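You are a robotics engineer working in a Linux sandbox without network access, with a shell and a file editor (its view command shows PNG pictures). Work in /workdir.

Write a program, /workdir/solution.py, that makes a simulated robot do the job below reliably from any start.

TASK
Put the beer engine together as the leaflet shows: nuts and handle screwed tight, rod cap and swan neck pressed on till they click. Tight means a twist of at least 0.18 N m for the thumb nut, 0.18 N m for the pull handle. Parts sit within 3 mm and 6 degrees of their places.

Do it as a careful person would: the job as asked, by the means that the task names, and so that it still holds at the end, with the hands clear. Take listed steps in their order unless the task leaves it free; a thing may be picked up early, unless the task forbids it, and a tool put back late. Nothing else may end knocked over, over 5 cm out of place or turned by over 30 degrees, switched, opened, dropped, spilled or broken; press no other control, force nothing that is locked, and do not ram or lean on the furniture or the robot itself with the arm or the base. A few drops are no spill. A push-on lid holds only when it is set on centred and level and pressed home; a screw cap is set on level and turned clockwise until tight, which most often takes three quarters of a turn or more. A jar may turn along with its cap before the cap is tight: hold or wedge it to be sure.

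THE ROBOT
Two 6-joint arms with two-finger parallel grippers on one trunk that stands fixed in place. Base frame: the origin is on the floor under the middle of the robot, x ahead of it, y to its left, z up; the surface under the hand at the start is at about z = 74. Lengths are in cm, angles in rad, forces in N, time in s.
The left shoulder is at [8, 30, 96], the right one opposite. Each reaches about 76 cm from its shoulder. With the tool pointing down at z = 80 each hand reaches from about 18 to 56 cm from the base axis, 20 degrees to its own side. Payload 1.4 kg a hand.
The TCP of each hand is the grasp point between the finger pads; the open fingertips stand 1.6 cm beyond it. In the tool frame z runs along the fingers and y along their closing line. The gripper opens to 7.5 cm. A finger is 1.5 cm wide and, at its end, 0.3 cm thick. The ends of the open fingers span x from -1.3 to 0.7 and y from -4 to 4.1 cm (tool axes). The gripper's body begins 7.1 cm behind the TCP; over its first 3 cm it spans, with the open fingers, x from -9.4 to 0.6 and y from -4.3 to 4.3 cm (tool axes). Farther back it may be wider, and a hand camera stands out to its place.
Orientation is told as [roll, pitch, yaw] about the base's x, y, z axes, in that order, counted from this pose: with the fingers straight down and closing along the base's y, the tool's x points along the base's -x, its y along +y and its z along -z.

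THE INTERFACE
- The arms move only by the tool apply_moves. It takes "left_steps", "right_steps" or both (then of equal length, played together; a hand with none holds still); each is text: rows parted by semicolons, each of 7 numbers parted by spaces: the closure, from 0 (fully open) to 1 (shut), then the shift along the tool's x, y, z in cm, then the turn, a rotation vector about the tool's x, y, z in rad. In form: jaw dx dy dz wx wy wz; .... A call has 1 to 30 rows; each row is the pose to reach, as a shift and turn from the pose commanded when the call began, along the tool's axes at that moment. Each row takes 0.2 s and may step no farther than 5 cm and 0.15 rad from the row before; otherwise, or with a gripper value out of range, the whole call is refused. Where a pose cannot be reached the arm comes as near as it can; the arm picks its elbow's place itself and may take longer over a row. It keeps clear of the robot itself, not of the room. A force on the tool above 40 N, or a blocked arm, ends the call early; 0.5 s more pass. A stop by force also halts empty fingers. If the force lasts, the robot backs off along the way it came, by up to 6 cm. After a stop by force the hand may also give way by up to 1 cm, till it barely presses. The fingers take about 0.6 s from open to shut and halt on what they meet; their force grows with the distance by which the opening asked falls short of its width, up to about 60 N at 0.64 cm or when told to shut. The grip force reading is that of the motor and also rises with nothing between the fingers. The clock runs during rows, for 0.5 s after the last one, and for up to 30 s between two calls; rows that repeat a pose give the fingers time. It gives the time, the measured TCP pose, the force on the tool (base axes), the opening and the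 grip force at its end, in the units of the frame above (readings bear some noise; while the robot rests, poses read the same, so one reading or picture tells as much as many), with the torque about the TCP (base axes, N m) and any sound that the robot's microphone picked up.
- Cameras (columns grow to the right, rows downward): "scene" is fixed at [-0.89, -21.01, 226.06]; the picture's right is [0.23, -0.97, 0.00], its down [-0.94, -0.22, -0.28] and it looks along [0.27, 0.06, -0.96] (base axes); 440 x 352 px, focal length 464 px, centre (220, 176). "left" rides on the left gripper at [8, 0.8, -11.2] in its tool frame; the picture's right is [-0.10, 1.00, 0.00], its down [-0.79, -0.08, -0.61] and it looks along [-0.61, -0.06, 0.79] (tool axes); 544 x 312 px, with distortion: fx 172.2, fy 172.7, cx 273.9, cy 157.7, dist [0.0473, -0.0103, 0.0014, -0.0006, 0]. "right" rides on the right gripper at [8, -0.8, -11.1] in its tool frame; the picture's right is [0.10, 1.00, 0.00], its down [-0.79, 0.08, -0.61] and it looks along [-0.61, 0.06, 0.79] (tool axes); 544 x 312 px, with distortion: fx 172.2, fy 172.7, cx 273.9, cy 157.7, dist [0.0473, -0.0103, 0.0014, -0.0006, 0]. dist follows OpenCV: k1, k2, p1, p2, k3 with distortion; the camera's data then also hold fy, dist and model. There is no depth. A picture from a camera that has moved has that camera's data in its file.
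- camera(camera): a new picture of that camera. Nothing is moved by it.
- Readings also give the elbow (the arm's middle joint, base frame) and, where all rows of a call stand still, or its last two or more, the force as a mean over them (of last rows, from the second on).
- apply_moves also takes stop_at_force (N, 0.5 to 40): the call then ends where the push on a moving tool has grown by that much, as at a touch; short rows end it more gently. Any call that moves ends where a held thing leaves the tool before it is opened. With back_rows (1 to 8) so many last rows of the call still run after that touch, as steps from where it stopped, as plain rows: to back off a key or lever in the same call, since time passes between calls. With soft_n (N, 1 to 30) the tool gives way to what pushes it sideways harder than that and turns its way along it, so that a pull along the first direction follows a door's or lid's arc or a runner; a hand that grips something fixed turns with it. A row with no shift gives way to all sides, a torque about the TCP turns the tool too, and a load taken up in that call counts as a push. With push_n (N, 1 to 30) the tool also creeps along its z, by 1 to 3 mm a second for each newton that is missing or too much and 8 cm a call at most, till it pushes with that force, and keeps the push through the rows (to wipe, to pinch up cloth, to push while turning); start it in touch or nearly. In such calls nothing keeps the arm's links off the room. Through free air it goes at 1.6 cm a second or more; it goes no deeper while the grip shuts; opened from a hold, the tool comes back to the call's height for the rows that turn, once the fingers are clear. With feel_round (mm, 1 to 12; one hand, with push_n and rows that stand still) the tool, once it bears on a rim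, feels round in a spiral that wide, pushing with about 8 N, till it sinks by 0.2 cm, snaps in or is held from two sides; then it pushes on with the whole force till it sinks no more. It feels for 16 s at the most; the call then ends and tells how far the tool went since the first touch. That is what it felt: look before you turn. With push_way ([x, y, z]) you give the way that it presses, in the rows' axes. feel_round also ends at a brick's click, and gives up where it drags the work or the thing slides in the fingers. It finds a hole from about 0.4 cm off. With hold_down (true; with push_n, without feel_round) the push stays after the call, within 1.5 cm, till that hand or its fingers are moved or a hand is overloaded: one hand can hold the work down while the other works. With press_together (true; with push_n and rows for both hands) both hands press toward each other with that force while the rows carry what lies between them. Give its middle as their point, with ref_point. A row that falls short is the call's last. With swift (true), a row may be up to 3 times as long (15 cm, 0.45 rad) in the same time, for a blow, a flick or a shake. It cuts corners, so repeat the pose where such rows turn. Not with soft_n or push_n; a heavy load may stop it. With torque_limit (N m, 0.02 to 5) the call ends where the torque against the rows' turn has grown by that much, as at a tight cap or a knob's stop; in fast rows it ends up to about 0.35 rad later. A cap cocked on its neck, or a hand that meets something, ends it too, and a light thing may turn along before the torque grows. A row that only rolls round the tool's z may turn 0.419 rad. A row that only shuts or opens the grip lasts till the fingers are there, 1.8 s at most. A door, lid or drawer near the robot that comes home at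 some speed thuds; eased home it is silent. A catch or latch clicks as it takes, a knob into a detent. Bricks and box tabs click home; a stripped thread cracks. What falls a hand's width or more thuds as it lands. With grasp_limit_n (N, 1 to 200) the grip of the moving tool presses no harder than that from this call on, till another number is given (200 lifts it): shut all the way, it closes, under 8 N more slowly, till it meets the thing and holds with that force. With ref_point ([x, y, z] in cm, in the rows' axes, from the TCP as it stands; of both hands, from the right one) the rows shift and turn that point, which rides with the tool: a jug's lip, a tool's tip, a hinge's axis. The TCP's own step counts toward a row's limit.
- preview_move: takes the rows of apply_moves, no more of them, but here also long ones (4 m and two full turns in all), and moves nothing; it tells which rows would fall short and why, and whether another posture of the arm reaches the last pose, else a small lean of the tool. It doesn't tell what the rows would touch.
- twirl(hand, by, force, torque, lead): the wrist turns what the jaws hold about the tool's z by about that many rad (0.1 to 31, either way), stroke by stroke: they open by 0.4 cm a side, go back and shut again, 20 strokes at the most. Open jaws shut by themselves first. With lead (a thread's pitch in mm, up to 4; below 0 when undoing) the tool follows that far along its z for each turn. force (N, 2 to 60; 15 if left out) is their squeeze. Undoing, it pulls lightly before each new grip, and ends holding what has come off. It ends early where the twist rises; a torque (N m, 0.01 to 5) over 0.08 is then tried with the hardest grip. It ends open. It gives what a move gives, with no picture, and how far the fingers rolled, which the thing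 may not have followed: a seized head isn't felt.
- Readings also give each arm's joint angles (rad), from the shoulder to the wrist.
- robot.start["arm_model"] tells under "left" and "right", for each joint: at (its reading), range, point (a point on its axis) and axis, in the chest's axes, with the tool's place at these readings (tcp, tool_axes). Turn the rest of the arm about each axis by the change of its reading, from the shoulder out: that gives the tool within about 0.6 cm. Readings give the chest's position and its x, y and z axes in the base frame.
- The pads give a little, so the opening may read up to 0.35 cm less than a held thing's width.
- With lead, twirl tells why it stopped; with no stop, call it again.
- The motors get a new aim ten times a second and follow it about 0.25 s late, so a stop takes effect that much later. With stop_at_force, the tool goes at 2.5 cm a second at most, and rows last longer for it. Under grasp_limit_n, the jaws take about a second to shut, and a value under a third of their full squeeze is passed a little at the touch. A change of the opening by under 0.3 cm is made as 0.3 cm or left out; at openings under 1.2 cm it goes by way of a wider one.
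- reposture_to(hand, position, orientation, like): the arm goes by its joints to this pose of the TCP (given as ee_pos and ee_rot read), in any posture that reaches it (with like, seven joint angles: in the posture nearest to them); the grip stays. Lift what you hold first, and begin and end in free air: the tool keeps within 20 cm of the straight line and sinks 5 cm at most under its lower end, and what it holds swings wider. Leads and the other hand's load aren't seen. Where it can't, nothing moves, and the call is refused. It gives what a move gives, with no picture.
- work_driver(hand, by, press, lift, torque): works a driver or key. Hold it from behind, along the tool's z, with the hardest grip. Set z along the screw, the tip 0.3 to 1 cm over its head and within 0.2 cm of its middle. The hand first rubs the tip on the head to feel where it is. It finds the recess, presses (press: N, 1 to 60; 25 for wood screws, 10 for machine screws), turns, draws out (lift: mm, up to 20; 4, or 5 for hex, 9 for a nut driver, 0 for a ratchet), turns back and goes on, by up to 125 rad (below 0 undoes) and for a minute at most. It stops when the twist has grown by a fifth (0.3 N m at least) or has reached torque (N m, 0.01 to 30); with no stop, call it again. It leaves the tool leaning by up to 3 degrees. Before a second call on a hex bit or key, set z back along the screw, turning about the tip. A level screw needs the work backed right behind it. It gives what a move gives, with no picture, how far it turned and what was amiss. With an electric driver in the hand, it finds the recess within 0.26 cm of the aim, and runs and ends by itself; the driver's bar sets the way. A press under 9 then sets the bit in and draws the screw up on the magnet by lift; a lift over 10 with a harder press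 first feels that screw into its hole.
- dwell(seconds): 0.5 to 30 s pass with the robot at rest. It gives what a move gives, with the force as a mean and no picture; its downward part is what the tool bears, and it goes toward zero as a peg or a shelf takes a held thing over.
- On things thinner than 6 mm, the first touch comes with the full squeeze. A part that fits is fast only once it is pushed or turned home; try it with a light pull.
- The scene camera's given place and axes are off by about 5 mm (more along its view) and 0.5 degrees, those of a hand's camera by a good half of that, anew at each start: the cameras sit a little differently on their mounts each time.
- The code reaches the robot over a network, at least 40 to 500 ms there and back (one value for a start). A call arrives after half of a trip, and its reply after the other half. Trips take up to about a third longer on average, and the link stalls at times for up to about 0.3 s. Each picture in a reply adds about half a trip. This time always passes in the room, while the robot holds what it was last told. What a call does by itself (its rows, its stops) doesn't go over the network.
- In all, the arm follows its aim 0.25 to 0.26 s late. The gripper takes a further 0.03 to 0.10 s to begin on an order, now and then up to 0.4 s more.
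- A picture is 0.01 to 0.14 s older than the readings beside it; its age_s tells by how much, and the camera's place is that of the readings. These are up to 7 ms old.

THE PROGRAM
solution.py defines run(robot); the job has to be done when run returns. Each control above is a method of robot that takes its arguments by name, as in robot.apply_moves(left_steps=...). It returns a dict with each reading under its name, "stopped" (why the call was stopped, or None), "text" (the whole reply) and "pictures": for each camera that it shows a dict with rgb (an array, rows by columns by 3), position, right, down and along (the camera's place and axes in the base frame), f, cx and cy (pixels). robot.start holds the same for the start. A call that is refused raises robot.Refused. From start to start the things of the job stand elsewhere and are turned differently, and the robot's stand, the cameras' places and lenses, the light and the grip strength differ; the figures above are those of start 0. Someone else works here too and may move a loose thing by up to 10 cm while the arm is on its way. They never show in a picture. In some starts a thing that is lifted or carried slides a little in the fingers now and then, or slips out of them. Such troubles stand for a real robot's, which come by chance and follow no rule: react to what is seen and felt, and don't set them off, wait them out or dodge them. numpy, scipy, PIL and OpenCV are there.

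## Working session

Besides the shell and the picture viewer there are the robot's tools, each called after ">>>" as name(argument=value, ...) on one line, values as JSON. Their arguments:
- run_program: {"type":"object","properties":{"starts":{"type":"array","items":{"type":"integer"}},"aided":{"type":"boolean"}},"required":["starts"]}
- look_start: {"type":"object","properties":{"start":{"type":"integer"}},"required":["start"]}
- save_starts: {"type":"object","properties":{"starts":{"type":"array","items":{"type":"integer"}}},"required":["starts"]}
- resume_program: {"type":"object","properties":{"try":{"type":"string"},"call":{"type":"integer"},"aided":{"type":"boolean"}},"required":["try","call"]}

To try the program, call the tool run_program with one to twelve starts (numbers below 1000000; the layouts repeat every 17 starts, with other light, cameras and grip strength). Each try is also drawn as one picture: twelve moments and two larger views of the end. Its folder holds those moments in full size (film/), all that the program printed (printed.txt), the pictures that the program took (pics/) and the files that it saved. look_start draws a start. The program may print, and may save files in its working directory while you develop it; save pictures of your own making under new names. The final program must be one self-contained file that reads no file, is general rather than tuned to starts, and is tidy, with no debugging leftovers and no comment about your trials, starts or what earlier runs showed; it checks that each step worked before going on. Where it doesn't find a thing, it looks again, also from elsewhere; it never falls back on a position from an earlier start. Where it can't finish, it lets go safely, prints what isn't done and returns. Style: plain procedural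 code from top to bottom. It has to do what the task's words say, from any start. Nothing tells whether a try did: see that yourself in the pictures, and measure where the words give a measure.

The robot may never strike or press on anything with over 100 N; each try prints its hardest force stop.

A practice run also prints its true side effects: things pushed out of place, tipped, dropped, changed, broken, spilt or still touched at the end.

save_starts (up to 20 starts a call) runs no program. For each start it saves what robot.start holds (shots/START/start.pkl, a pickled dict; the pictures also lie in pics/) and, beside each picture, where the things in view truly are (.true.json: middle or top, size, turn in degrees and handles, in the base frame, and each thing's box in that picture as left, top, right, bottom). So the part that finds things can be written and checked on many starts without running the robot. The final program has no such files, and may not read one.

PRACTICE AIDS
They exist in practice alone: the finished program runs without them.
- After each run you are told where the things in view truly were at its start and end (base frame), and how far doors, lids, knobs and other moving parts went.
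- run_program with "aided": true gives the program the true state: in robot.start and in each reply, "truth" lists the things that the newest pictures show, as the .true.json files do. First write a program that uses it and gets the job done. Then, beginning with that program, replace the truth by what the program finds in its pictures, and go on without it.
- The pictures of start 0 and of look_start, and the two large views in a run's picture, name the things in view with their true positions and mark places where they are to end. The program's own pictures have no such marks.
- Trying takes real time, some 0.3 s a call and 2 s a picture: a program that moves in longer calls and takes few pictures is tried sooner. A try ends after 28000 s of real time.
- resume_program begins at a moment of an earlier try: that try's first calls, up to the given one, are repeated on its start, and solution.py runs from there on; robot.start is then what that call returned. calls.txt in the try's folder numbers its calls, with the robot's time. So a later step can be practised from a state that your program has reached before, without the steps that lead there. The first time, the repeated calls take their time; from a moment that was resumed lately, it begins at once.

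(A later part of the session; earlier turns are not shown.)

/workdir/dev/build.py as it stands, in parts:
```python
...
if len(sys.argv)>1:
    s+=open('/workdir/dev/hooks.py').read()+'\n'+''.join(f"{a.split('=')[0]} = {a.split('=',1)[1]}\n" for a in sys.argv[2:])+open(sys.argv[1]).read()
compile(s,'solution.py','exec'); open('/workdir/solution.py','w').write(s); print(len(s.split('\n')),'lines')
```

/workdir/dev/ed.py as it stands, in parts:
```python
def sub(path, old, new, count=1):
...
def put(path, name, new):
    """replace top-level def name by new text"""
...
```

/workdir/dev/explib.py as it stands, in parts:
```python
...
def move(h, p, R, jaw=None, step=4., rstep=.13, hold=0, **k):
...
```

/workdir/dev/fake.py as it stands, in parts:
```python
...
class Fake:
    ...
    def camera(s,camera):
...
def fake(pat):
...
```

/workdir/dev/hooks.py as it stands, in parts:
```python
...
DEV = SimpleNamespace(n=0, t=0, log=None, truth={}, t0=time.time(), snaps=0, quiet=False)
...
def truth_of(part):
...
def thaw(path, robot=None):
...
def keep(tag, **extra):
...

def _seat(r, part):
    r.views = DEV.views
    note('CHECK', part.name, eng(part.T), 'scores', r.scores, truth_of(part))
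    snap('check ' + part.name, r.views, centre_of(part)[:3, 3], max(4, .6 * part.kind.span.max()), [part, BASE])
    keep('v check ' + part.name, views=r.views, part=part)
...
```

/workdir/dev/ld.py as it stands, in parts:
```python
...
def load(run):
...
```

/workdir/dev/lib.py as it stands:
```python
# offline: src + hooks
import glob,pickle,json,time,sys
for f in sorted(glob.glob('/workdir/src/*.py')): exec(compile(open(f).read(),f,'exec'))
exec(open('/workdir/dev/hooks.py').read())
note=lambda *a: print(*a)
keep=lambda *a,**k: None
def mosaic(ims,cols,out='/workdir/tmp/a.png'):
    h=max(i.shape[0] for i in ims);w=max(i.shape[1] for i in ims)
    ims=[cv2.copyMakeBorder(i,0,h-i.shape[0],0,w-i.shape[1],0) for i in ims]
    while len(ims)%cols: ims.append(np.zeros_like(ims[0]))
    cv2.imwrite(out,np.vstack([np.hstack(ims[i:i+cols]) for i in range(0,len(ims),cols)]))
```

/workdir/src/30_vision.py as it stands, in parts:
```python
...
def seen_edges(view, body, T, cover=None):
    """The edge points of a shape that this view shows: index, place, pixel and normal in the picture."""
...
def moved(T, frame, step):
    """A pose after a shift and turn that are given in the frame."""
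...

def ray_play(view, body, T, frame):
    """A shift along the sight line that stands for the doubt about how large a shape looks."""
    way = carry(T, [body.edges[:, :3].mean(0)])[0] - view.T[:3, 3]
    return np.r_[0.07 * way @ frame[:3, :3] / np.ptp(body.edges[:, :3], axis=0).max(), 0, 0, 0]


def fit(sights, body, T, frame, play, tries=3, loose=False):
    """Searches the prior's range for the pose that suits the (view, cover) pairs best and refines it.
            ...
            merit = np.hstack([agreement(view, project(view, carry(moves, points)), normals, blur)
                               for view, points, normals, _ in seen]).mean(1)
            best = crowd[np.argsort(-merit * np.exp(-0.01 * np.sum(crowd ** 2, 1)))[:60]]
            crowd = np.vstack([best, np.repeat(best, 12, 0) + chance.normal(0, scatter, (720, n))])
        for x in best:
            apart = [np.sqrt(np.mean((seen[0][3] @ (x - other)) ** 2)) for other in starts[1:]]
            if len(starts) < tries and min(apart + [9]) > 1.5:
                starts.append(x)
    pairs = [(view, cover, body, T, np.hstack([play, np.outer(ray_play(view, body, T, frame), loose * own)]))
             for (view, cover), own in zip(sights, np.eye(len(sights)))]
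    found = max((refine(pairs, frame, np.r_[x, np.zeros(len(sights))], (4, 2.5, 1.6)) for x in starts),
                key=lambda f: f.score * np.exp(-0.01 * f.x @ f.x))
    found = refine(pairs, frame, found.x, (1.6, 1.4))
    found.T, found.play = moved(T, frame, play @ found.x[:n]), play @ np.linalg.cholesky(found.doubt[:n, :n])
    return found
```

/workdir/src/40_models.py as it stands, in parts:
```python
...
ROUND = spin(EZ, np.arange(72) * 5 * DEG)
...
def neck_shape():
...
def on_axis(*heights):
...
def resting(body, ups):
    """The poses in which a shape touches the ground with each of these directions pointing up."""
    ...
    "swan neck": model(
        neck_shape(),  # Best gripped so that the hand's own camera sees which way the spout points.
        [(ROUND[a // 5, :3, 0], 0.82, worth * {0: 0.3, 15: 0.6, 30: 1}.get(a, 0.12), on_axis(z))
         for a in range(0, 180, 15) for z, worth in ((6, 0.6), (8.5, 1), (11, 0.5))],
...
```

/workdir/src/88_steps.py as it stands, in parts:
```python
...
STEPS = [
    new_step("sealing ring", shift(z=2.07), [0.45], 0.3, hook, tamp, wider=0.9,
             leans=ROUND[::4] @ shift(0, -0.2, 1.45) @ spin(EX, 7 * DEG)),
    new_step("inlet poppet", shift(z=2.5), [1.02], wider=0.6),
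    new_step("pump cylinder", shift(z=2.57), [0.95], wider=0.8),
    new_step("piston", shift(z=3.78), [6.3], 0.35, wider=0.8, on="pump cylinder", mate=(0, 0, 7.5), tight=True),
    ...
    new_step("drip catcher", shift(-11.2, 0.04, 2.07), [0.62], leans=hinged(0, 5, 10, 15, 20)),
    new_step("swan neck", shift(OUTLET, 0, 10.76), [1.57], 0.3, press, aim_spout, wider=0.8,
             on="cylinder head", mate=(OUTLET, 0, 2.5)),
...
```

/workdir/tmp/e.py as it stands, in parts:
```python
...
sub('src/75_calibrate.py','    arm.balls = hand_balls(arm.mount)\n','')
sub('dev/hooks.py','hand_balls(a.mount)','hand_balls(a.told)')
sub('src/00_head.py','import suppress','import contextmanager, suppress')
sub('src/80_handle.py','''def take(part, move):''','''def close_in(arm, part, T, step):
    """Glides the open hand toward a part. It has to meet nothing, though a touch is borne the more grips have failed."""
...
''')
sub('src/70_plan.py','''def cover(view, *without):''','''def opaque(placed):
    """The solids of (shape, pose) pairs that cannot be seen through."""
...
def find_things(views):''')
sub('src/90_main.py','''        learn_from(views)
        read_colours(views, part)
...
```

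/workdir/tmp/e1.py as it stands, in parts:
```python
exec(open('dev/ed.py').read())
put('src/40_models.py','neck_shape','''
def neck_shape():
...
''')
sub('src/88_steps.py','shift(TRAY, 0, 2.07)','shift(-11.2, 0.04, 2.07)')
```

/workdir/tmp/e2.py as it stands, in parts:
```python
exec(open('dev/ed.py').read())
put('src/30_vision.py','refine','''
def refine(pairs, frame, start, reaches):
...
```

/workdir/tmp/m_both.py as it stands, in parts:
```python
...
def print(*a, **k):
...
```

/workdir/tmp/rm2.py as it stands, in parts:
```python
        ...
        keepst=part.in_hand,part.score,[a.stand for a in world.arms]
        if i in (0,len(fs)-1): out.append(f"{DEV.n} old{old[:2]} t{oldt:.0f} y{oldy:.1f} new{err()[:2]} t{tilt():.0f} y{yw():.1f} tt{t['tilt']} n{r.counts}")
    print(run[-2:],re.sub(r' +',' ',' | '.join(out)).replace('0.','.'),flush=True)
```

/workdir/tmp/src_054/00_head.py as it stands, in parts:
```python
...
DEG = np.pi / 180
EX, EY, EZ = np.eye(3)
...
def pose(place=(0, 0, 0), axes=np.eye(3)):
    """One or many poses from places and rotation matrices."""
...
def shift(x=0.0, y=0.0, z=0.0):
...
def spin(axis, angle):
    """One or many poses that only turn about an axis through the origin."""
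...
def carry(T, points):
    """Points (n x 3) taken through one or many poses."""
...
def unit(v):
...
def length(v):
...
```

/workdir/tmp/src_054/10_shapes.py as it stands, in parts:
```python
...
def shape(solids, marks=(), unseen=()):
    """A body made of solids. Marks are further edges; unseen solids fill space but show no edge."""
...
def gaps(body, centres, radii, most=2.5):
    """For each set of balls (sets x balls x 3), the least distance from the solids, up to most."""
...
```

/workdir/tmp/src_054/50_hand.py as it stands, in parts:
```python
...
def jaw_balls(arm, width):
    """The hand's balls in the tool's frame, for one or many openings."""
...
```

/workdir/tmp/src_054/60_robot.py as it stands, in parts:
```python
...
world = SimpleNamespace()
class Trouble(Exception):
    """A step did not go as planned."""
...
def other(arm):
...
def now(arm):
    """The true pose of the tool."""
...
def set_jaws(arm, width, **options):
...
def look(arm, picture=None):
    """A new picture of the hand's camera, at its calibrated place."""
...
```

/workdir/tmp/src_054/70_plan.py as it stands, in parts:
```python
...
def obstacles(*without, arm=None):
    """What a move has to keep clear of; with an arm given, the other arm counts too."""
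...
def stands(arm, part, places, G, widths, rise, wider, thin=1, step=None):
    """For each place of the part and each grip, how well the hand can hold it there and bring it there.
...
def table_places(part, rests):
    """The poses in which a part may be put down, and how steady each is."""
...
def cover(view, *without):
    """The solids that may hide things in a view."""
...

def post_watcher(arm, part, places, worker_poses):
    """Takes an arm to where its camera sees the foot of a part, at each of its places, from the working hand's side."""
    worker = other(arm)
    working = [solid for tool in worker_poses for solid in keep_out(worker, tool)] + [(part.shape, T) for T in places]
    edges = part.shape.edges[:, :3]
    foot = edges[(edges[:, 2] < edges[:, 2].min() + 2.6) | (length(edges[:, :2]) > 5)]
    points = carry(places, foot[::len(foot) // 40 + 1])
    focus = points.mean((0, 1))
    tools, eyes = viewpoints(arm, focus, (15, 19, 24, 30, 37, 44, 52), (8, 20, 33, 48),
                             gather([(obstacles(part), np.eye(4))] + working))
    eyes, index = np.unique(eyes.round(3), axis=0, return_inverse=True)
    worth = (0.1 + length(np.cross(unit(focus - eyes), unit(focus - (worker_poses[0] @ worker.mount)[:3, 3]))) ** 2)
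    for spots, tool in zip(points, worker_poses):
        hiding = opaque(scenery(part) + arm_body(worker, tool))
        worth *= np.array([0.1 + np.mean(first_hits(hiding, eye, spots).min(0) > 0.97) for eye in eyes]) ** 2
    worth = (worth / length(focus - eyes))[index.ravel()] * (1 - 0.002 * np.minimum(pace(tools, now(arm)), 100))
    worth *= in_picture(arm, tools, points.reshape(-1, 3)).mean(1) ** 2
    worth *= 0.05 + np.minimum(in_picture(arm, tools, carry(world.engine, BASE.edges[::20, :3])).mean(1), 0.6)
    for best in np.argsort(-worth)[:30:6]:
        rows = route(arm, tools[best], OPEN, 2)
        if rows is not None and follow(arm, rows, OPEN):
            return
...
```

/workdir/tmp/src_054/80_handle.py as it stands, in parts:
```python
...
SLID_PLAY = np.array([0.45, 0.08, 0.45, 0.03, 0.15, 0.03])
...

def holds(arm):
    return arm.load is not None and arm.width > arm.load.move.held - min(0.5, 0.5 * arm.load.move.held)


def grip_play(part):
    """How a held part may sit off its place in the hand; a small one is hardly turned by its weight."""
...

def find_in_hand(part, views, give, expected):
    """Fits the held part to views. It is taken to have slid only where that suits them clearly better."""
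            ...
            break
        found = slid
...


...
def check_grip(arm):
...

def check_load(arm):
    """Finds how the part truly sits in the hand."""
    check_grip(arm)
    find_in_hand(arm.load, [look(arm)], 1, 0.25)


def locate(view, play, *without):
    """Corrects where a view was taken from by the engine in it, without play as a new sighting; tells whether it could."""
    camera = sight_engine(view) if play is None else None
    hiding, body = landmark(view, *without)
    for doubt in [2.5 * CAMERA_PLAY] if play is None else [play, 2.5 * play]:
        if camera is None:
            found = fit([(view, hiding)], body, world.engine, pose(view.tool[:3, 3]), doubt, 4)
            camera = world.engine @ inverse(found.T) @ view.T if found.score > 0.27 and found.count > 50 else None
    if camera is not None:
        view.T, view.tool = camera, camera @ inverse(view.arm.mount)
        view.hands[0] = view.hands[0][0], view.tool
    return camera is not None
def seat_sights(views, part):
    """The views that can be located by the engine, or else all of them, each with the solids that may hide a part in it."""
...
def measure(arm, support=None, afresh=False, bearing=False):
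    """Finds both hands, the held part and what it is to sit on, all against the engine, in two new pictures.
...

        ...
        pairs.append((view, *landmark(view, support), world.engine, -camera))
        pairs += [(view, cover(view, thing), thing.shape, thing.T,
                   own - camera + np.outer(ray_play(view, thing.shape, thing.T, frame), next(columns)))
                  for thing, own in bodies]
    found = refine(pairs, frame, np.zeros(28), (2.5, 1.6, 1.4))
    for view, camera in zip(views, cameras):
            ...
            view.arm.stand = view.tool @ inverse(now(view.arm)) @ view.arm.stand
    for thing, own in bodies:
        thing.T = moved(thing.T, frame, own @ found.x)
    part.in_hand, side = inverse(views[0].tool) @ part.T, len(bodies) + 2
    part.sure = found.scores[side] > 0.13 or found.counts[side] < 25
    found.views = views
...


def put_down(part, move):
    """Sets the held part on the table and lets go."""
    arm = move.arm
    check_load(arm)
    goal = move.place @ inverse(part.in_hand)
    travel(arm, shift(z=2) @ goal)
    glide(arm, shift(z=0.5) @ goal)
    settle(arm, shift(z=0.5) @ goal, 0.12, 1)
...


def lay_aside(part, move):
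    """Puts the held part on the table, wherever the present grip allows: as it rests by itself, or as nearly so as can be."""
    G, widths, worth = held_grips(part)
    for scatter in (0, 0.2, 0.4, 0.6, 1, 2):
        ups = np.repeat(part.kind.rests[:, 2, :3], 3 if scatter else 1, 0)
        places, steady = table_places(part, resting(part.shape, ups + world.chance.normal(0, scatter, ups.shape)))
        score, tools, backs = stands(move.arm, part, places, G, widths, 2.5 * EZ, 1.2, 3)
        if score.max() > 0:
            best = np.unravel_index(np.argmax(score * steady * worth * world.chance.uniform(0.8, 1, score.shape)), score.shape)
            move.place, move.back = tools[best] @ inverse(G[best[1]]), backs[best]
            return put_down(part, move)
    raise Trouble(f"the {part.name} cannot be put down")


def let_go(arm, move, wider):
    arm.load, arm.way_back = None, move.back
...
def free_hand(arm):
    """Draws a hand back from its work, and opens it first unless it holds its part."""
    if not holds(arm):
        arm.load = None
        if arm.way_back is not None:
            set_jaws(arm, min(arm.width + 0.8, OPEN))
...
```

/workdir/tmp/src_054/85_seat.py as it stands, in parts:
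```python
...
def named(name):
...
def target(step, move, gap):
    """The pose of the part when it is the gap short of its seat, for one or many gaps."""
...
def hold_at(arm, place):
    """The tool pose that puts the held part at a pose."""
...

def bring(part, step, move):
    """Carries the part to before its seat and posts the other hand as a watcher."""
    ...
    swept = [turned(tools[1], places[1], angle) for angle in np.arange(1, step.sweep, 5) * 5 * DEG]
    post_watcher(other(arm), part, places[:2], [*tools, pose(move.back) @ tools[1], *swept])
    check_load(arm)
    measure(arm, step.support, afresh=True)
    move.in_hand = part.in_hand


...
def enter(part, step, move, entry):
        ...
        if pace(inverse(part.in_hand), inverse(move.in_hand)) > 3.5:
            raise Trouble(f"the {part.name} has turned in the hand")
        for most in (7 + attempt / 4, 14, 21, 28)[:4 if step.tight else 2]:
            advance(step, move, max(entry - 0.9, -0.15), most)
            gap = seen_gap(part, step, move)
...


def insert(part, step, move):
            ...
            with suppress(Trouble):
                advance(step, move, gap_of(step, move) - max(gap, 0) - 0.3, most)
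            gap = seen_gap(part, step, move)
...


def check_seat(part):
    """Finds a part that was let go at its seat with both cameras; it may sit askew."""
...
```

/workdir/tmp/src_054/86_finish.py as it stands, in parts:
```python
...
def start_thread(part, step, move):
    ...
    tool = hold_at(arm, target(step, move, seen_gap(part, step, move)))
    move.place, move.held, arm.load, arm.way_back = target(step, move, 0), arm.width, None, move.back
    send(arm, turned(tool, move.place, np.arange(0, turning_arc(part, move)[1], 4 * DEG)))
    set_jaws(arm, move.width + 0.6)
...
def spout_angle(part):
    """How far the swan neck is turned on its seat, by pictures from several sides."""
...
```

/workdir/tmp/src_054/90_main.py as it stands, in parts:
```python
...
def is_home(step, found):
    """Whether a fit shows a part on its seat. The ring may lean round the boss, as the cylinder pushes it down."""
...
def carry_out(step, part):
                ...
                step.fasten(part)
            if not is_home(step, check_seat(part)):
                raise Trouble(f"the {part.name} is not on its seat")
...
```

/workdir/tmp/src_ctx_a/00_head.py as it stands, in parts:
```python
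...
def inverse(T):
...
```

View /workdir/tmp/a.png

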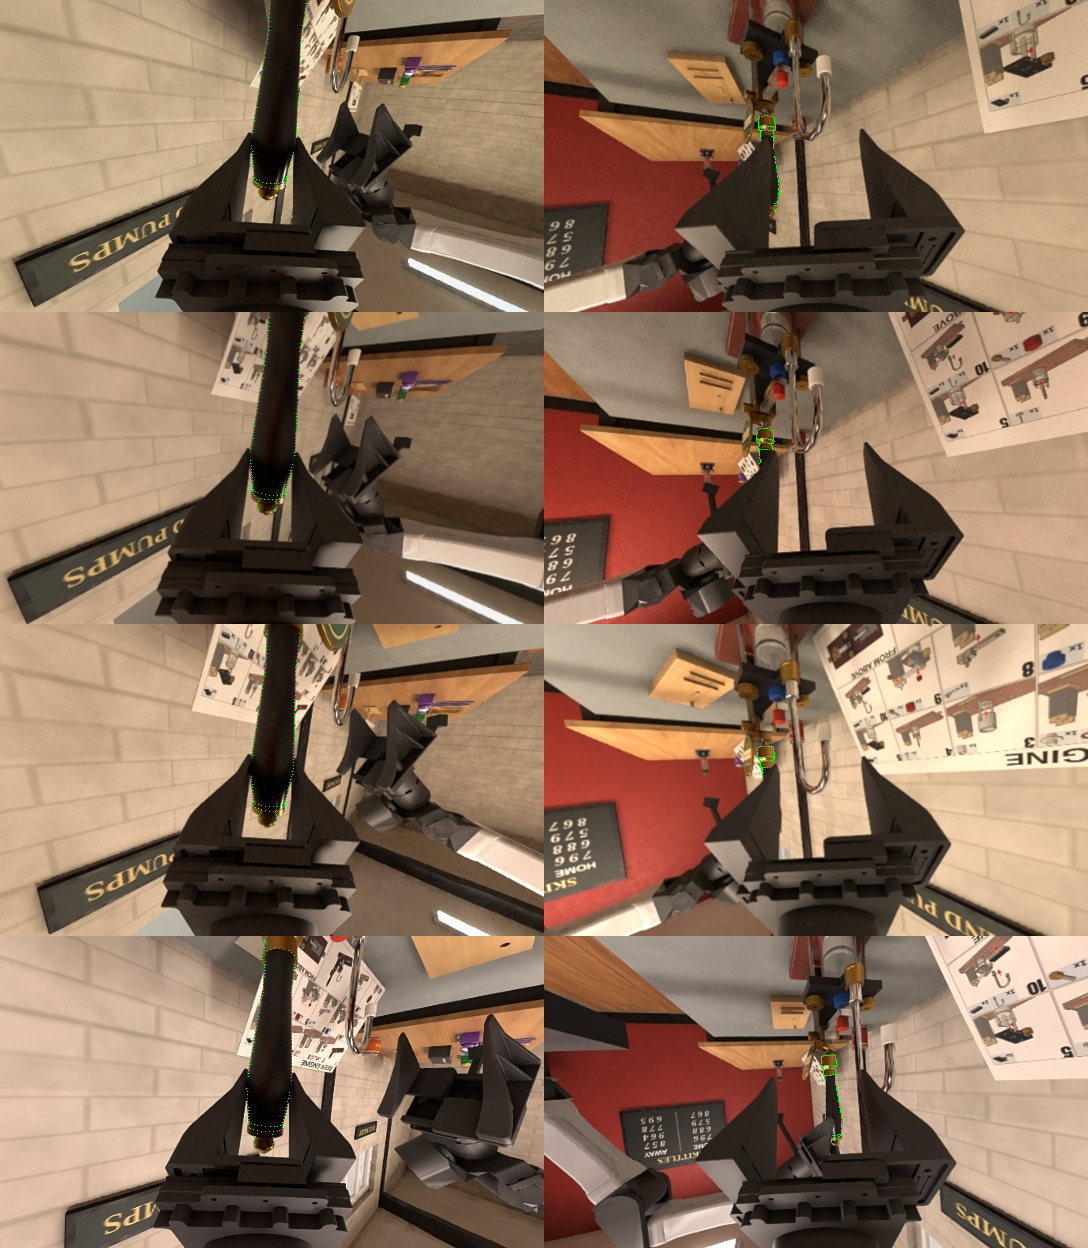

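```bash
cd /workdir && cat > tmp/e3.py <<'E'
exec(open('dev/ed.py').read())
# ray play by visible extent
put('src/30_vision.py','ray_play','''
def ray_play(view, cover, body, T, frame):
    """A shift along the sight line that stands for the doubt about how large a shape looks."""
    points = seen_edges(view, body, T, cover)[1]
    middle = points.mean(0) if len(points) else T[:3, 3]
    way = middle - view.T[:3, 3]
    return np.r_[0.04 * way @ frame[:3, :3] / length(np.cross(points - middle, unit(way))).max(initial=1), 0, 0, 0]
''')
sub('src/30_vision.py','ray_play(view, body, T, frame), loose','ray_play(view, cover, body, T, frame), loose')
sub('src/80_handle.py','''        pairs += [(view, cover(view, thing), thing.shape, thing.T,
                   own - camera + np.outer(ray_play(view, thing.shape, thing.T, frame), next(columns)))
                  for thing, own in bodies]
''','''        for thing, own in bodies:
            shown = view, cover(view, thing), thing.shape, thing.T
            pairs.append((*shown, own - camera + np.outer(ray_play(*shown, frame), next(columns))))
''')
# neck grips
sub('src/40_models.py','''        neck_shape(),  # Best gripped so that the hand's own camera sees which way the spout points.
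        [(ROUND[a // 5, :3, 0], 0.82, worth * {0: 0.3, 15: 0.6, 30: 1}.get(a, 0.12), on_axis(z))''','''        neck_shape(),  # Best gripped so that both cameras see which way the spout points.
        [(ROUND[a // 5, :3, 0], 0.82, worth * {0: 1, 15: 0.6, 30: 0.5, 165: 0.7}.get(a, 0.15), on_axis(z))''')
put('src/86_finish.py','aim_spout','''
def check_spout(part):
    """A swan neck that has clicked does not turn, so it has to come off again if it points the wrong way."""
    if abs(spout_angle(part)) > 3.2 * DEG:
        part.doubts += 2
        raise Trouble(f"the {part.name} points past the drip catcher")
''')
sub('src/88_steps.py','aim_spout','check_spout')
sub('src/88_steps.py','leans=ROUND[::4] @ shift(0, -0.2, 1.45) @ spin(EX, 7 * DEG)','leans=np.concatenate([ROUND[::4] @ shift(0, -0.2, 1.45) @ spin(EX, lean * DEG) for lean in (7, 13)])')
# holding
put('src/80_handle.py','holds','''
def holds(arm):
    return arm.load is not None and arm.width > min(0.5 * arm.load.move.held, 0.4)
''')
put('src/80_handle.py','find_in_hand','''
def find_in_hand(part, views, give, expected, rivals=()):
    """Fits the held part to views. It is taken to have slid, to a rival pose or another, only where that suits them clearly better."""
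    sights, tool = [(view, cover(view, part)) for view in views], views[0].tool
    fits = [fit(sights, part.shape, T, tool, give * grip_play(part), 4, True) for T in (tool @ part.in_hand, *rivals)]
    found = max(fits, key=lambda found: found.score + 0.08 * (found is fits[0]))
    for margin in (0.13, 0.04, 0.04) * int(found.score < expected):
        slid = fit(sights, part.shape, found.T, tool, np.hstack([np.diag(SLID_PLAY), grip_play(part)]), 8, True)
        if slid.score < found.score + margin / len(views):
            break
        found = slid
    part.T, part.in_hand, part.score = found.T, inverse(tool) @ found.T, found.score
    return found
''')
put('src/80_handle.py','check_load','''
def check_load(arm):
    """Finds how the part truly sits in the hand: as it was gripped, as it was last seen or, if it is long, lower down."""
    check_grip(arm)
    part, view = arm.load, look(arm)
    last, part.in_hand = part.in_hand, inverse(part.move.G)
    lower = pose(np.outer(np.arange(1.3, 0.2 * part.kind.span[2], 1.2), -EZ)) @ view.tool @ part.in_hand
    find_in_hand(part, [view], 1, 0.25, [view.tool @ last, *lower])


def check_room(arm, tool):
    """The body of the hand has to keep clear at the pose, however the part has come to sit in it."""
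    body = arm.balls[:, 2] < -3
    if gaps(obstacles(), carry(tool[None], jaw_balls(arm, arm.width)[body]), arm.balls[body, 3])[0] < -0.25:
        arm.load.sure = False
        raise Trouble(f"the {arm.load.name} has turned in the hand")
''')
sub('src/80_handle.py','''    goal = move.place @ inverse(part.in_hand)
    travel''','''    goal = move.place @ inverse(part.in_hand)
    check_room(arm, goal)
    travel''')
put('src/80_handle.py','lay_aside','''
def lay_aside(part, move):
    """Puts the held part on the table, wherever the present grip allows: as it rests by itself, or as nearly so as can be."""
    check_load(move.arm)
    G, widths = inverse(part.in_hand)[None], np.array([move.width])
    for scatter in (0, 0.1, 0.2, 0.4, 0.6, 1, 2):
        ups = np.repeat(part.kind.rests[:, 2, :3], 3 if scatter else 1, 0)
        places, steady = table_places(part, resting(part.shape, ups + world.chance.normal(0, scatter, ups.shape)))
        score, tools, backs = stands(move.arm, part, shift(z=min(2 * scatter, 0.8)) @ places, G, widths, 2.5 * EZ, 1.2, 3)
        if score.max() > 0:
            best = np.argmax(score * steady * world.chance.uniform(0.8, 1, score.shape)), 0
            move.place, move.back = tools[best] @ part.in_hand, backs[best]
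            return put_down(part, move)
    raise Trouble(f"the {part.name} cannot be put down")
''')
sub('src/80_handle.py','''    arm = move.arm
    check_load(arm)
    goal = move.place @ inverse(part.in_hand)
''','''    arm, goal = move.arm, move.place @ inverse(part.in_hand)
''')
sub('src/90_main.py','''            return
        put_down(part, move)''','''            return
        check_load(move.arm)
        put_down(part, move)''')
sub('src/80_handle.py','''its part."""
    if not holds(arm):''','''its part."""
    if arm.load:
        set_jaws(arm, 0)
    if not holds(arm):''')
sub('src/86_finish.py','''    move.place, move.held, arm.load, arm.way_back = target(step, move, 0), arm.width, None, move.back
''','''    move.place, move.held = target(step, move, 0), max(arm.width, move.held - 0.1)
    arm.load, arm.way_back = None, move.back
''')
# second view
sub('src/70_plan.py','''def post_watcher(arm, part, places, worker_poses):
    """Takes an arm to where its camera sees the foot of a part, at each of its places, from the working hand's side."""
''','''def post_watcher(arm, part, places, worker_poses, second=False):
    """Takes an arm to where its camera sees the foot of a part, at each of its places, across the working hand's view.

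    A second post shows all of the part, across the view from where the arm now is.
    """
''')
sub('src/70_plan.py','''| (length(edges[:, :2]) > 5)]''','''| (length(edges[:, :2]) > 5) | second]''')
sub('src/70_plan.py','''    worth = (0.1 + length(np.cross(unit(focus - eyes), unit(focus - (worker_poses[0] @ worker.mount)[:3, 3]))) ** 2)
''','''    camera = now(arm) @ arm.mount if second else worker_poses[0] @ worker.mount
    across = np.cross(unit(focus - eyes), unit(focus - camera[:3, 3]))
    worth = across[:, 2] ** 4 if second else 0.1 + length(across) ** 2
''')
sub('src/85_seat.py','''def bring(part''','''def find_from_outside(arm, places, busy):
    """Corrects where a hand is whose own camera misses the engine, by two views of its load from the other hand."""
    part, watcher, views, tool = arm.load, other(arm), [], now(arm)
    for second in (True, False):
        post_watcher(watcher, part, places, busy, second)
        views.append(look(watcher))
    if all([locate(view, None) for view in views]):
        sights, play = [(view, cover(view, part)) for view in views], np.hstack([0.4 * np.eye(6, 3), grip_play(part)])
        found = fit(sights, part.shape, tool @ part.in_hand, tool, play, 8, True)
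        if found.scores.min() > 0.15:
            arm.stand = moved(arm.stand, tool, play[:, :3] @ found.x[:3])


def bring(part''')
sub('src/85_seat.py','''    post_watcher(other(arm), part, places[:2], [*tools, pose(move.back) @ tools[1], *swept])
    check_load(arm)
    measure(arm, step.support, afresh=True)
''','''    busy = [*tools, pose(move.back) @ tools[1], *swept]
    post_watcher(other(arm), part, places[:2], busy)
    check_load(arm)
    if measure(arm, step.support, afresh=True).counts[0] < 100:
        check_load(arm)
        find_from_outside(arm, places[:2], busy)
        measure(arm, step.support, afresh=True)
''')
sub('src/85_seat.py','''            raise Trouble(f"the {part.name} has turned in the hand")
''','''            raise Trouble(f"the {part.name} has turned in the hand")
        check_room(move.arm, hold_at(move.arm, move.place))
''')
E
python3 tmp/e3.py; cat > tmp/room.py <<'E'
exec(open("/workdir/dev/lib.py").read())
_prepare=lambda p: SimpleNamespace(rgb=0,gx=0,gy=0,slant=0)
from collections import defaultdict
R=defaultdict(list); C=defaultdict(list)
for run in sorted(glob.glob('runs/'+sys.argv[1])):
    by=defaultdict(list)
    for f in sorted(glob.glob(run+'/ck/*v_measure*')): by[f.split('measure_')[1][:-4]].append(f)
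    for name,fs in by.items():
        g=[]
        for f in fs[1:][:12]:
            d=thaw(f); part=d['part']; arm=d['views'][0].arm; body=arm.balls[:,2]<-3
            tool=part.move.place@inverse(part.in_hand)
            g.append(gaps(obstacles(), carry(tool[None], jaw_balls(arm, arm.width)[body]), arm.balls[body, 3])[0])
        if g and min(g)<0.15: R[name].append(f"{run[-2:]}:{min(g):.2f}/{np.median(g):.2f}")
    for l in open(run+'/log.txt'):
        m=re.search(r'\] measure ([a-z ]+) \[.*scores \[.*?\] \[ *(\d+)',l)
        if m: C[m[1]].append(int(m[2]))
for k,v in R.items(): print(k,*v)
print({k:min(v) for k,v in C.items()})
E
(OMP_NUM_THREADS=1 python3 tmp/room.py '052*' > tmp/o1.txt 2>&1 &  OMP_NUM_THREADS=1 python3 tmp/room.py '054*' > tmp/o2.txt 2>&1; wait); cat tmp/o1.txt tmp/o2.txt
```

```text
sealing_ring 23:0.10/0.14
thumb_nut 25:0.14/2.50 48:0.15/2.50
drip_catcher 41:-0.21/0.85
{'sealing ring': 280, 'inlet poppet': 332, 'pump cylinder': 472, 'piston': 73, 'cylinder head': 257, 'thumb nut': 425, 'gland bush': 456, 'rocker arm': 429, 'rod cap': 428, 'pivot pin': 443, 'drip catcher': 76, 'swan neck': 175, 'pump clip': 21, 'pull handle': 0}
sealing_ring 43:0.12/0.25 57:0.09/0.11 62:0.12/0.12
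thumb_nut 54:0.14/2.50 59:0.13/2.50 60:0.15/1.87
drip_catcher 55:-0.09/0.08 57:0.05/1.46
{'sealing ring': 287, 'inlet poppet': 354, 'pump cylinder': 489, 'piston': 113, 'cylinder head': 155, 'thumb nut': 408, 'gland bush': 312, 'rocker arm': 401, 'rod cap': 528, 'pivot pin': 1011, 'drip catcher': 229, 'swan neck': 149, 'pump clip': 67, 'pull handle': 0}
```

```bash
cd /workdir && cat > tmp/proud.py <<'E'
exec(open("/workdir/dev/lib.py").read())
from collections import defaultdict
R=defaultdict(list)
for run in sorted(glob.glob('runs/'+sys.argv[1])):
    for name in ('piston','gland_bush','pivot_pin','rod_cap','pump_clip','inlet_poppet'):
        fs=sorted(glob.glob(f'{run}/ck/*v_check_{name}*'))
        if not fs: continue
        d=thaw(fs[-1]); part=d['part']; s=[(v,cover(v,part)) for v in d['views']]; T=world.engine@part.seat
        f=[fit(s,part.shape,T@shift(z=o),T@shift(z=o)@pose(part.kind.middle),(0.12,0.12,0.22,0.03,0.03,0.03),5,True) for o in (0,.6,1.2)]
        z=[(inverse(T)@x.T)[2,3] for x in f]
        far=[(x.score-f[0].score,zz) for x,zz in zip(f[1:],z[1:]) if zz>.28]
        R[name].append(f"{run[-2:]}:{f[0].score:.2f}@{z[0]:.1f}"+("/%+.2f@%.1f"%max(far) if far and max(far)[0]>-.06 else ''))
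for k,v in R.items(): print(k,' '.join(v).replace('0.','.'))
E
(OMP_NUM_THREADS=1 python3 tmp/proud.py '052*' > tmp/o1.txt 2>&1 &  OMP_NUM_THREADS=1 python3 tmp/proud.py '054*' > tmp/o2.txt 2>&1; wait); cat tmp/o1.txt tmp/o2.txt; sed -i "s#n{r.counts}##" tmp/rm2.py; (OMP_NUM_THREADS=1 python3 dev/remeasure.py '054_start*' pivot 4 > tmp/o1.txt 2>&1 &  OMP_NUM_THREADS=1 python3 dev/remeasure.py '054_start*' gland 4 > tmp/o2.txt 2>&1; wait); cat tmp/o1.txt tmp/o2.txt | sed 's/sc\[[^]]*\]//g'
```

```text
piston 18:.50@.1 22:.44@.1 23:.52@.1 25:.49@.1 30:.52@.1 34:.59@.1 36:.56@.1 37:.56@.0 41:.55@.1 44:.55@.1 45:.56@.1 48:.48@.1
gland_bush 18:.54@-.0 22:.34@.1 23:.26@.1 25:.16@-.2/-.04@1.0 30:.46@.1 34:.31@.1 36:.50@.0 37:.28@.1 41:.49@.0 44:.54@-.0 45:.43@.1 48:.35@.1
pivot_pin 18:.47@.1 22:.37@.2/-.02@.3 23:.43@.0 25:.38@.2/+.03@.3 30:.34@.1 34:.37@.1/+.03@.6 36:.40@.1 37:.42@.2/-.01@.3 41:.49@.0 44:.43@.2/-.02@.3 45:.40@-.0/+.03@.7 48:.29@.1
rod_cap 18:.42@.1 22:.36@-.0 23:.34@-.1 25:.41@.0 30:.42@.0 34:.38@.1 36:.41@.0 37:.28@.0 41:.53@.0 44:.32@-.0 45:.37@-.0 48:.46@.1
pump_clip 18:.44@.2 22:.46@.1 23:.46@.1 25:.46@.2 30:.37@-.0 34:.33@.2/-.06@.4 36:.43@.1 37:.46@.2 41:.44@.2 44:.51@.1 45:.40@.1 48:.38@.0
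inlet_poppet 18:.37@-.1 22:.29@.2/-.05@.3 23:.32@-.1 25:.32@-.1/-.03@.3 30:.39@-.0 34:.33@-.0 36:.50@-.1 37:.38@.1 41:.37@-.1 44:.31@-.0 45:.31@.2 48:.37@.1
piston 43:.51@.1 54:.53@.1 55:.44@.1 56:.52@-.0 57:.51@.1 59:.52@.1 60:.46@.1 61:.50@.1 62:.58@.1 65:.47@.1 66:.57@.1 67:.53@.1
gland_bush 43:.30@.1 54:.41@.1 55:.33@.0 56:.37@.1 57:.34@.2/-.02@.3 59:.27@.1 60:.41@.0 61:.37@.0 62:.46@.1 65:.34@.1 66:.55@.0 67:.43@.1
pivot_pin 43:.17@.0/+.16@1.0 54:.49@.0 55:.24@.0/-.01@.6 56:.38@.1/-.06@.5 57:.40@.0 59:.53@.1 60:.44@-.0 61:.38@.1 62:.48@-.0/-.04@.5 65:.35@.1 66:.45@-.1 67:.42@-.0
rod_cap 43:.42@.0 54:.37@-.0 55:.33@.0 56:.37@-.0 57:.34@-.0 59:.48@.0 60:.30@.1/-.04@.4 61:.33@.0 62:.44@.0 65:.53@.0 66:.46@-.0 67:.37@.1
pump_clip 43:.41@.0 54:.38@.1/-.05@.5 55:.45@.1 56:.41@.1 59:.37@.1 60:.37@.1/-.05@.7 62:.33@.2/+.01@.4 65:.37@.3/+.10@.3 66:.35@-.3 67:.34@.0
inlet_poppet 43:.41@-.1 54:.37@-.0 55:.32@.2/-.05@.3 56:.39@-.1 57:.34@-.0 59:.34@-.1 60:.37@-.0 61:.32@-.0 62:.33@.1 65:.34@-.0 66:.36@-.1 67:.34@-.1
43 922 old[-.08 .95] t92 new[-.09 .97] t92 tt90  | 932 old[-.26 1.08] t90 new[-.21 1.07] t90 tt88 
54 821 old[ . -.01] t90 new[ .02 -.02] t90 tt89  | 841 old[-. .02] t89 new[-. .02] t90 tt90 
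55 1336 old[-.05 .13] t90 new[-.05 .13] t90 tt89  | 1345 old[ .22 -.17] t90 new[ .22 -.17] t90 tt87 
56 878 old[-.04 .15] t90 new[-.04 .15] t90 tt89  | 890 old[ .16 -.07] t89 new[ .16 -.06] t89 tt89 
57 821 old[ .09 -.12] t89 new[ .09 -.13] t89 tt89  | 831 old[ .04 -.1 ] t90 new[ .04 -.1 ] t90 tt90 
59 805 old[.03 .01] t90 new[.03 .01] t90 tt89  | 824 old[-.04 .06] t90 new[-.03 .06] t90 tt90 
60 844 old[-.04 -.04] t90 new[-.04 -.05] t89 tt90  | 853 old[-.1 -.13] t90 new[-.09 -.14] t90 tt90 
61 832 old[.09 .15] t92 new[.04 .45] t93 tt90  | 844 old[-.01 .05] t90 new[.05 .05] t91 tt88 
62 748 old[ .24 -.13] t93 new[ .24 -.14] t93 tt90  | 760 old[ .08 -.13] t88 new[ .09 -.13] t88 tt86 
65 763 old[ .05 -.07] t89 new[ .05 -.07] t89 tt88  | 772 old[ .14 -.03] t90 new[ .13 -.03] t90 tt89 
66 745 old[-.02 -.04] t90 new[-. -.03] t90 tt90  | 755 old[ .02 -.04] t90 new[ .02 -.02] t90 tt90 
67 791 old[ .05 -.08] t90 new[ .05 -.08] t90 tt90  | 800 old[ .14 -.16] t90 new[ .14 -.16] t90 tt89 
43 757 old[ .04 -.06] t0 new[ .04 -.05] t0 tt0  | 768 old[ .05 -.07] t0 new[ .05 -.07] t0 tt1 
54 641 old[-.05 .08] t1 new[-.05 .08] t0 tt0  | 651 old[-.09 .1 ] t0 new[-.1 .1] t0 tt1 
55 1130 old[.11 .15] t0 new[.11 .16] t1 tt0  | 1142 old[.13 .11] t0 new[.12 .11] t0 tt0 
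56 716 old[-.03 .02] t0 new[-.03 .01] t0 tt1  | 726 old[-.04 -. ] t0 new[-.04 -. ] t0 tt1 
57 586 old[-.17 -.05] t0 new[-.18 -.05] t0 tt0  | 596 old[-.08 -.02] t0 new[-.08 -.01] t0 tt0 
59 589 old[-.04 -.19] t3 new[-.04 -.19] t3 tt0  | 598 old[-.03 -.07] t0 new[-.03 -.07] t0 tt3 
60 695 old[-.09 -.04] t1 new[-.09 -.03] t1 tt1  | 707 old[-.13 -.01] t0 new[-.14 -. ] t0 tt0 
61 651 old[-.27 .02] t1 new[-.32 .07] t1 tt2  | 661 old[-.07 -.05] t0 new[-.05 -.04] t0 tt1 
62 589 old[-.11 .08] t0 new[-.1 .08] t0 tt1  | 598 old[-.06 .05] t0 new[-.05 .05] t0 tt1 
65 591 old[-.1 -.01] t0 new[-.09 -.01] t0 tt0  | 601 old[-.02 .03] t0 new[-.02 .03] t0 tt0 
66 565 old[-.05 .06] t1 new[-.05 .06] t1 tt0  | 576 old[-.02 . ] t1 new[-.02 . ] t1 tt2 
67 623 old[-.11 .3 ] t1 new[-.11 .32] t1 tt1  | 632 old[-.05 .16] t0 new[-.05 .16] t0 tt1 
```

```bash
cd /workdir && cat > tmp/r4.py <<'E'
exec(open("/workdir/dev/lib.py").read())
note=snap=lambda *a,**k: None
for r,n in (('054_start43','0922'),('054_start61','0832'),('054_start56','0878')):
    d=thaw(glob.glob(f'runs/{r}/ck/{n}_v_measure*')[0]); part,views=d['part'],d['views']; arm=views[0].arm
    t=[t for t in DEV.last if t['name']==part.name][0]; E=world.engine[:3,:3].T
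    err=lambda T: E@(carry(T,[part.kind.middle])[0]-t['centre'])
    tool=views[0].tool; T=tool@inverse(part.move.G); s=[(v,cover(v,part)) for v in views]
    print(r,'planned',err(T),'final',err(part.T))
    f=fit(s[:1],part.shape,T,tool,grip_play(part),4,True); print(' own',err(f.T),f.score,f.x)
    ray=unit(T[:3,3]-views[0].T[:3,3])
    for k in (-1,-.5,0,.5,1):
        f=fit(s,part.shape,pose(k*ray)@T,tool,1.4*grip_play(part),4,True); print(' ',k,err(f.T),round(f.score,2),f.scores,f.counts,f.x)
E
OMP_NUM_THREADS=1 python3 tmp/r4.py
```

```text
054_start43 planned [ 0.11  0.67 -0.01] final [ 0.01  1.14 -0.04]
 own [ 0.02  0.64 -0.04] 0.2357697449613126 [ 0.38  0.04  0.25 -0.02  0.2  -0.   -0.03]
  -1 [ 0.34 -0.23 -0.04] 0.27 [0.27 0.24] [36 74] [-0.27 -0.56  0.25  0.24 -0.15  0.14  0.12  0.02]
  -0.5 [ 0.09  0.08 -0.04] 0.27 [0.23 0.26] [30 77] [ 0.42 -0.02 -0.06 -0.03  0.43 -0.04  0.1  -0.05]
  0 [-0.04  0.63 -0.06] 0.24 [0.28 0.21] [28 80] [ 0.27 -0.09  0.22  0.05  0.39  0.02  0.01  0.03]
  0.5 [-0.1   1.17 -0.04] 0.28 [0.2  0.29] [27 81] [ 0.25  0.06  0.42 -0.07  0.04 -0.05 -0.    0.04]
  1 [-0.27  1.46 -0.05] 0.24 [0.25 0.22] [29 86] [ 0.79  0.15 -0.23 -0.19  0.39 -0.15 -0.05 -0.01]
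054_start61 planned [-0.26  0.26 -0.2 ] final [-0.19  0.05 -0.04]
 own [-0.31  0.24 -0.22] 0.24436987146914976 [ 0.23  0.05  0.16 -0.02  0.14 -0.01  0.02]
  -1 [ 0.05 -0.68 -0.09] 0.23 [0.16 0.23] [32 75] [-0.48  0.14 -0.29 -0.06 -0.16 -0.03  0.11  0.02]
  -0.5 [-0.05 -0.21 -0.09] 0.28 [0.17 0.31] [33 76] [-0.22  0.33 -0.18 -0.2  -0.48 -0.14 -0.17 -0.01]
  0 [-0.18  0.12 -0.11] 0.29 [0.16 0.31] [26 76] [ 0.51  0.32 -0.54 -0.32 -0.46 -0.28 -0.12 -0.01]
  0.5 [-0.43  0.7  -0.23] 0.15 [0.28 0.08] [27 80] [ 0.47  0.25  0.2  -0.18 -0.09 -0.11 -0.11 -0.01]
  1 [-0.59  1.19 -0.3 ] 0.14 [0.24 0.09] [27 84] [ 0.57  0.04  0.33 -0.03  0.13 -0.03 -0.15  0.01]
054_start56 planned [-0.18  0.15 -0.01] final [-0.19  0.33 -0.05]
 own [-0.15  0.16 -0.01] 0.2216610849316243 [-0.07 -0.   -0.06  0.02 -0.11  0.02 -0.02]
  -1 [-0.05 -0.83 -0.04] 0.18 [0.14 0.19] [32 80] [ 0.06 -0.27  0.15  0.18  0.43  0.14  0.01 -0.02]
  -0.5 [-0.07 -0.3  -0.03] 0.24 [0.2  0.23] [29 82] [-0.11 -0.25  0.12  0.21  0.01  0.17 -0.01 -0.04]
  0 [-0.19  0.31 -0.04] 0.35 [0.24 0.36] [28 82] [-0.44 -0.22  0.6   0.16 -0.1   0.11  0.03 -0.2 ]
  0.5 [-0.28  0.4  -0.04] 0.33 [0.22 0.34] [28 82] [ 0.73 -0.2  -0.84  0.1   0.17  0.04  0.01  0.18]
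  1 [-0.44  1.13 -0.04] 0.23 [0.22 0.21] [27 87] [ 0.2  -0.04  0.2   0.   -0.06 -0.02 -0.06 -0.  ]
```

```bash
cd /workdir && cat > tmp/e4.py <<'E'
exec(open('dev/ed.py').read())
put('src/85_seat.py','check_seat','''
def check_seat(part, gaps_left=()):
    """Finds a part that was let go at its seat with both cameras; it may sit askew, or be stuck at about one of the gaps."""
    sights = seat_sights([look(arm) for arm in world.arms], part)
    fits = [fit(sights, part.shape, T, T @ pose(part.kind.middle), (0.12, 0.12, 0.22, 0.03, 0.03, 0.03), 5, True)
            for T in part.T @ pose(on_axis(0, *gaps_left))]
    found = max(fits, key=lambda found: found.score + 0.07 * (found is fits[0]))
    askew = fit(sights, part.shape, part.T, part.T, (0.25, 0.25, 0.5, 0.13, 0.13, 0.06), 8, True)
    found = askew if askew.score > found.score + 0.18 else found
    part.T = found.T
    return found
''')
sub('src/90_main.py','is_home(step, check_seat(part))','is_home(step, check_seat(part, (0.6, 1.2)))')
sub('src/85_seat.py','max(gap, 0) - 0.3, most','max(gap, 0) - (0.8 if step.tight else 0.3), most')
sub('dev/hooks.py','def _seat(r, part):','def _seat(r, part, *a):')
open('/workdir/dev/hooks.py','a').write('''
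_outside = find_from_outside
def find_from_outside(arm, places, busy):
    global fit
    part = arm.load; before = now(arm); _fit = fit; got = []
    def spy(*a, **k):
        r = _fit(*a, **k); got[:] = a[0], r; return r
    fit = spy
    try: _outside(arm, places, busy)
    finally: fit = _fit
    if len(got[0]) == 2:
        part.T = got[1].T; views = [v for v, _ in got[0]]
        note('OUTSIDE', part.name, world.engine[:3, :3].T @ (now(arm) - before)[:3, 3], got[1].scores, got[1].counts, [(inverse(world.engine) @ v.T)[:3, 3].round() for v in views], truth_of(part))
        keep('v outside', views=views, part=part)
    else: note('OUTSIDE not located')
''')
E
python3 tmp/e4.py; tail -c 200 src/85_seat.py | cat -A | tail -4; (OMP_NUM_THREADS=1 python3 dev/feas.py 0,1,2,3,4,5,6,7,8 0,11,12 > tmp/o1.txt 2>&1 &  OMP_NUM_THREADS=1 python3 dev/feas.py 9,10,11,12,13,14,15,16 0,11,12 > tmp/o2.txt 2>&1; wait); cat tmp/o1.txt tmp/o2.txt; head -30 dev/fake.py
```

```text
   askew = fit(sights, part.shape, part.T, part.T, (0.25, 0.25, 0.5, 0.13, 0.13, 0.06), 8, True)$
    found = askew if askew.score > found.score + 0.18 else found$
    part.T = found.T$
    return found$
0 0:r0.25t53a-40w0.53 11:l0.82t55a-87w5.6 12:l0.56t65a-0w0.82 6s
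1 0:l0.11t51a-101w0.53 11:l1.06t10a-90w5.6 12:l0.46t60a-0w0.82 5s
2 0:l0.33t51a-101w0.53 11:l1.05t40a-90w5.6 12:l0.45t60a-0w0.82 5s
3 0:l0.30t50a-49w0.53 11:l0.40t42a-73w5.6 12:l0.47t60a-0w0.82 3s
4 0:l0.33t50a-49w0.53 11:l0.80t40a-84w5.6 12:l0.51t60a-0w0.82 4s
5 0:l0.09t60a-46w0.53 11:l0.49t56a-83w5.6 12:l0.53t60a-0w0.82 3s
6 0:l0.27t50a-49w0.53 11:l0.84t25a-79w5.6 12:l0.49t60a-0w0.82 4s
7 0:r0.13t57a-25w0.53 11:l0.95t50a-90w5.6 12:l0.56t60a-0w0.82 4s
8 0:r0.02t50a15w0.53>l0.15t42a-52w0.53 11:l0.65t45a-85w5.6 12:l0.48t60a-0w0.82 5s
rss 246
9 0:r0.06t63a-16w0.53 11:l0.44t56a-83w5.6 12:l0.52t60a-0w0.82 5s
10 0:l0.33t50a-49w0.53 11:l0.91t55a-90w5.6 12:l0.51t60a-0w0.82 5s
11 0:r0.25t53a-40w0.53 11:l0.91t55a-90w5.6 12:l0.56t65a-0w0.82 4s
12 0:l0.13t55a-95w0.53 11:l1.04t30a-90w5.6 12:l0.54t60a-0w0.82 5s
13 0:l0.30t55a-94w0.53 11:l0.89t45a-90w5.6 12:l0.50t60a-0w0.82 4s
14 0:l0.33t50a-49w0.53 11:l0.42t41a-78w5.6 12:l0.46t60a-0w0.82 3s
15 0:r0.21t56a-32w0.53 11:l0.32t52a-78w5.6 12:l0.42t70a-0w0.82 3s
16 0:r0.23t56a-32w0.53 11:l0.31t56a-83w5.6 12:l0.39t80a-0w0.82 3s
rss 246
# smoke-test robot: goes where it is told, shows a stale picture.  fake(ckpt) -> dict
exec(open("/workdir/dev/lib.py").read())
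snap=keep=lambda *a,**k: None
note=lambda *a: print(*a) if not str(a[0]).startswith('  .') else None
class Fake:
    class Refused(Exception): pass
    def __init__(s,pic): s.pic=pic; s.T={a.side:a.aim for a in world.arms}; s.w={a.side:a.width for a in world.arms}; s.least=0
    def apply_moves(s,**k):
        for side in s.T:
            if side+'_steps' in k:
                r=np.array(k[side+'_steps'].split(';')[-1].split(),float); s.T[side]=s.T[side]@twist(r[1:]); s.w[side]=max(7.5*(1-r[0]),s.least)
        out=dict(stopped=None,text='',t=0)
        for side,T in s.T.items():
            out.update({side+'_ee_pos':T[:3,3],side+'_ee_rot':Rotation.from_matrix(T[:3,:3]@DOWN.T).as_euler('xyz'),side+'_width':s.w[side],side+'_force':[0,0,0],side+'_torque':[0,0,0],side+'_finger_force':0})
        return out
    def camera(s,camera):
        C=s.T[camera]@world.arms[camera=='right'].told
        return dict(pictures={camera:dict(s.pic,position=C[:3,3],right=C[:3,0],down=C[:3,1],along=C[:3,2])})
def fake(pat):
    f=sorted(glob.glob('/workdir/runs/'+pat))[0]
    pic=thaw(sorted(glob.glob(os.path.dirname(f)+'/*_v_check*'))[-1])['views'][0].picture
    d=thaw(f); world.robot=Fake(pic); return d
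```

```bash
cd /workdir && cat > tmp/f1.py <<'E'
exec(open("/workdir/dev/fake.py").read())
for r in ('054_start54','054_start65','054_start66','052_start36'):
    d=fake(r+'/ck/*brought_14*'); part=d['part']; step=STEPS[14]; step.support=named(step.on); arm=part.move.arm; world.robot.least=3.6
    _pw=post_watcher
    def post_watcher(a,*x):
        t=time.time(); _pw(a,*x); print('  post',x[3:],(inverse(world.engine)@now(a)@a.mount)[:3,3],round(time.time()-t,1))
    note=lambda *a:None
    _m=measure; measure=lambda *a,**k: SimpleNamespace(counts=[0])
    _c=check_load; check_load=lambda a:None
    print(r,arm.side); bring(part,step,part.move); post_watcher=_pw; measure=_m; check_load=_c
for pat in ('054_start57/ck/*trouble*','054_start61/ck/*trouble*','054_start55/ck/0412*trouble*'):
  for f in sorted(glob.glob('runs/'+pat))[:4]:
    d=fake(f[5:]); part=d['part']
    if not any(a.load for a in world.arms): continue
    world.robot.least=part.move.held; check_load=lambda a:None; t=time.time()
    try: free_hand(part.move.arm); lay_aside(part,part.move); print(f[5:],part.name,'tilt',np.degrees(np.arccos(part.T[2,2])).round(),'low',carry(part.T,part.shape.edges[:,:3])[:,2].min().round(2),round(time.time()-t))
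    except Trouble as e: print(f[5:],e)
E
OMP_NUM_THREADS=1 python3 tmp/f1.py
```

```text
054_start54 right
  post () [-26.23 -11.34  24.11] 0.3
  post (True,) [-20.12 -39.53  42.65] 0.3
  post (False,) [-26.23 -11.34  24.11] 0.3
054_start65 right
  post () [-24.64 -10.35  31.62] 0.3
  post (True,) [-16.14 -33.13  39.91] 0.3
  post (False,) [-24.64 -10.35  31.62] 0.3
054_start66 right
  post () [-26.28 -11.31  24.11] 0.1
  post (True,) [-27.8  -32.66  42.65] 0.1
  post (False,) [-26.28 -11.31  24.11] 0.1
052_start36 left
  post () [32.25  2.57 22.31] 0.4
  post (True,) [ 40.4  -18.19  30.01] 0.3
  post (False,) [32.25  2.57 22.31] 0.4
054_start57/ck/0649_trouble.pkl gland bush tilt 0.0 low 74.0 0
054_start57/ck/0902_trouble.pkl drip catcher tilt 0.0 low 74.0 0
054_start57/ck/0934_trouble.pkl drip catcher tilt 16.0 low 74.2 2
054_start57/ck/0938_trouble.pkl drip catcher tilt 27.0 low 74.4 0
054_start61/ck/0986_trouble.pkl drip catcher tilt 16.0 low 74.2 0
054_start61/ck/1022_trouble.pkl drip catcher tilt 16.0 low 74.2 4
054_start61/ck/1026_trouble.pkl drip catcher tilt 27.0 low 74.4 0
054_start61/ck/1028_trouble.pkl drip catcher tilt 21.0 low 74.4 0
054_start55/ck/0412_trouble.pkl sealing ring tilt 8.0 low 74.2 1
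```

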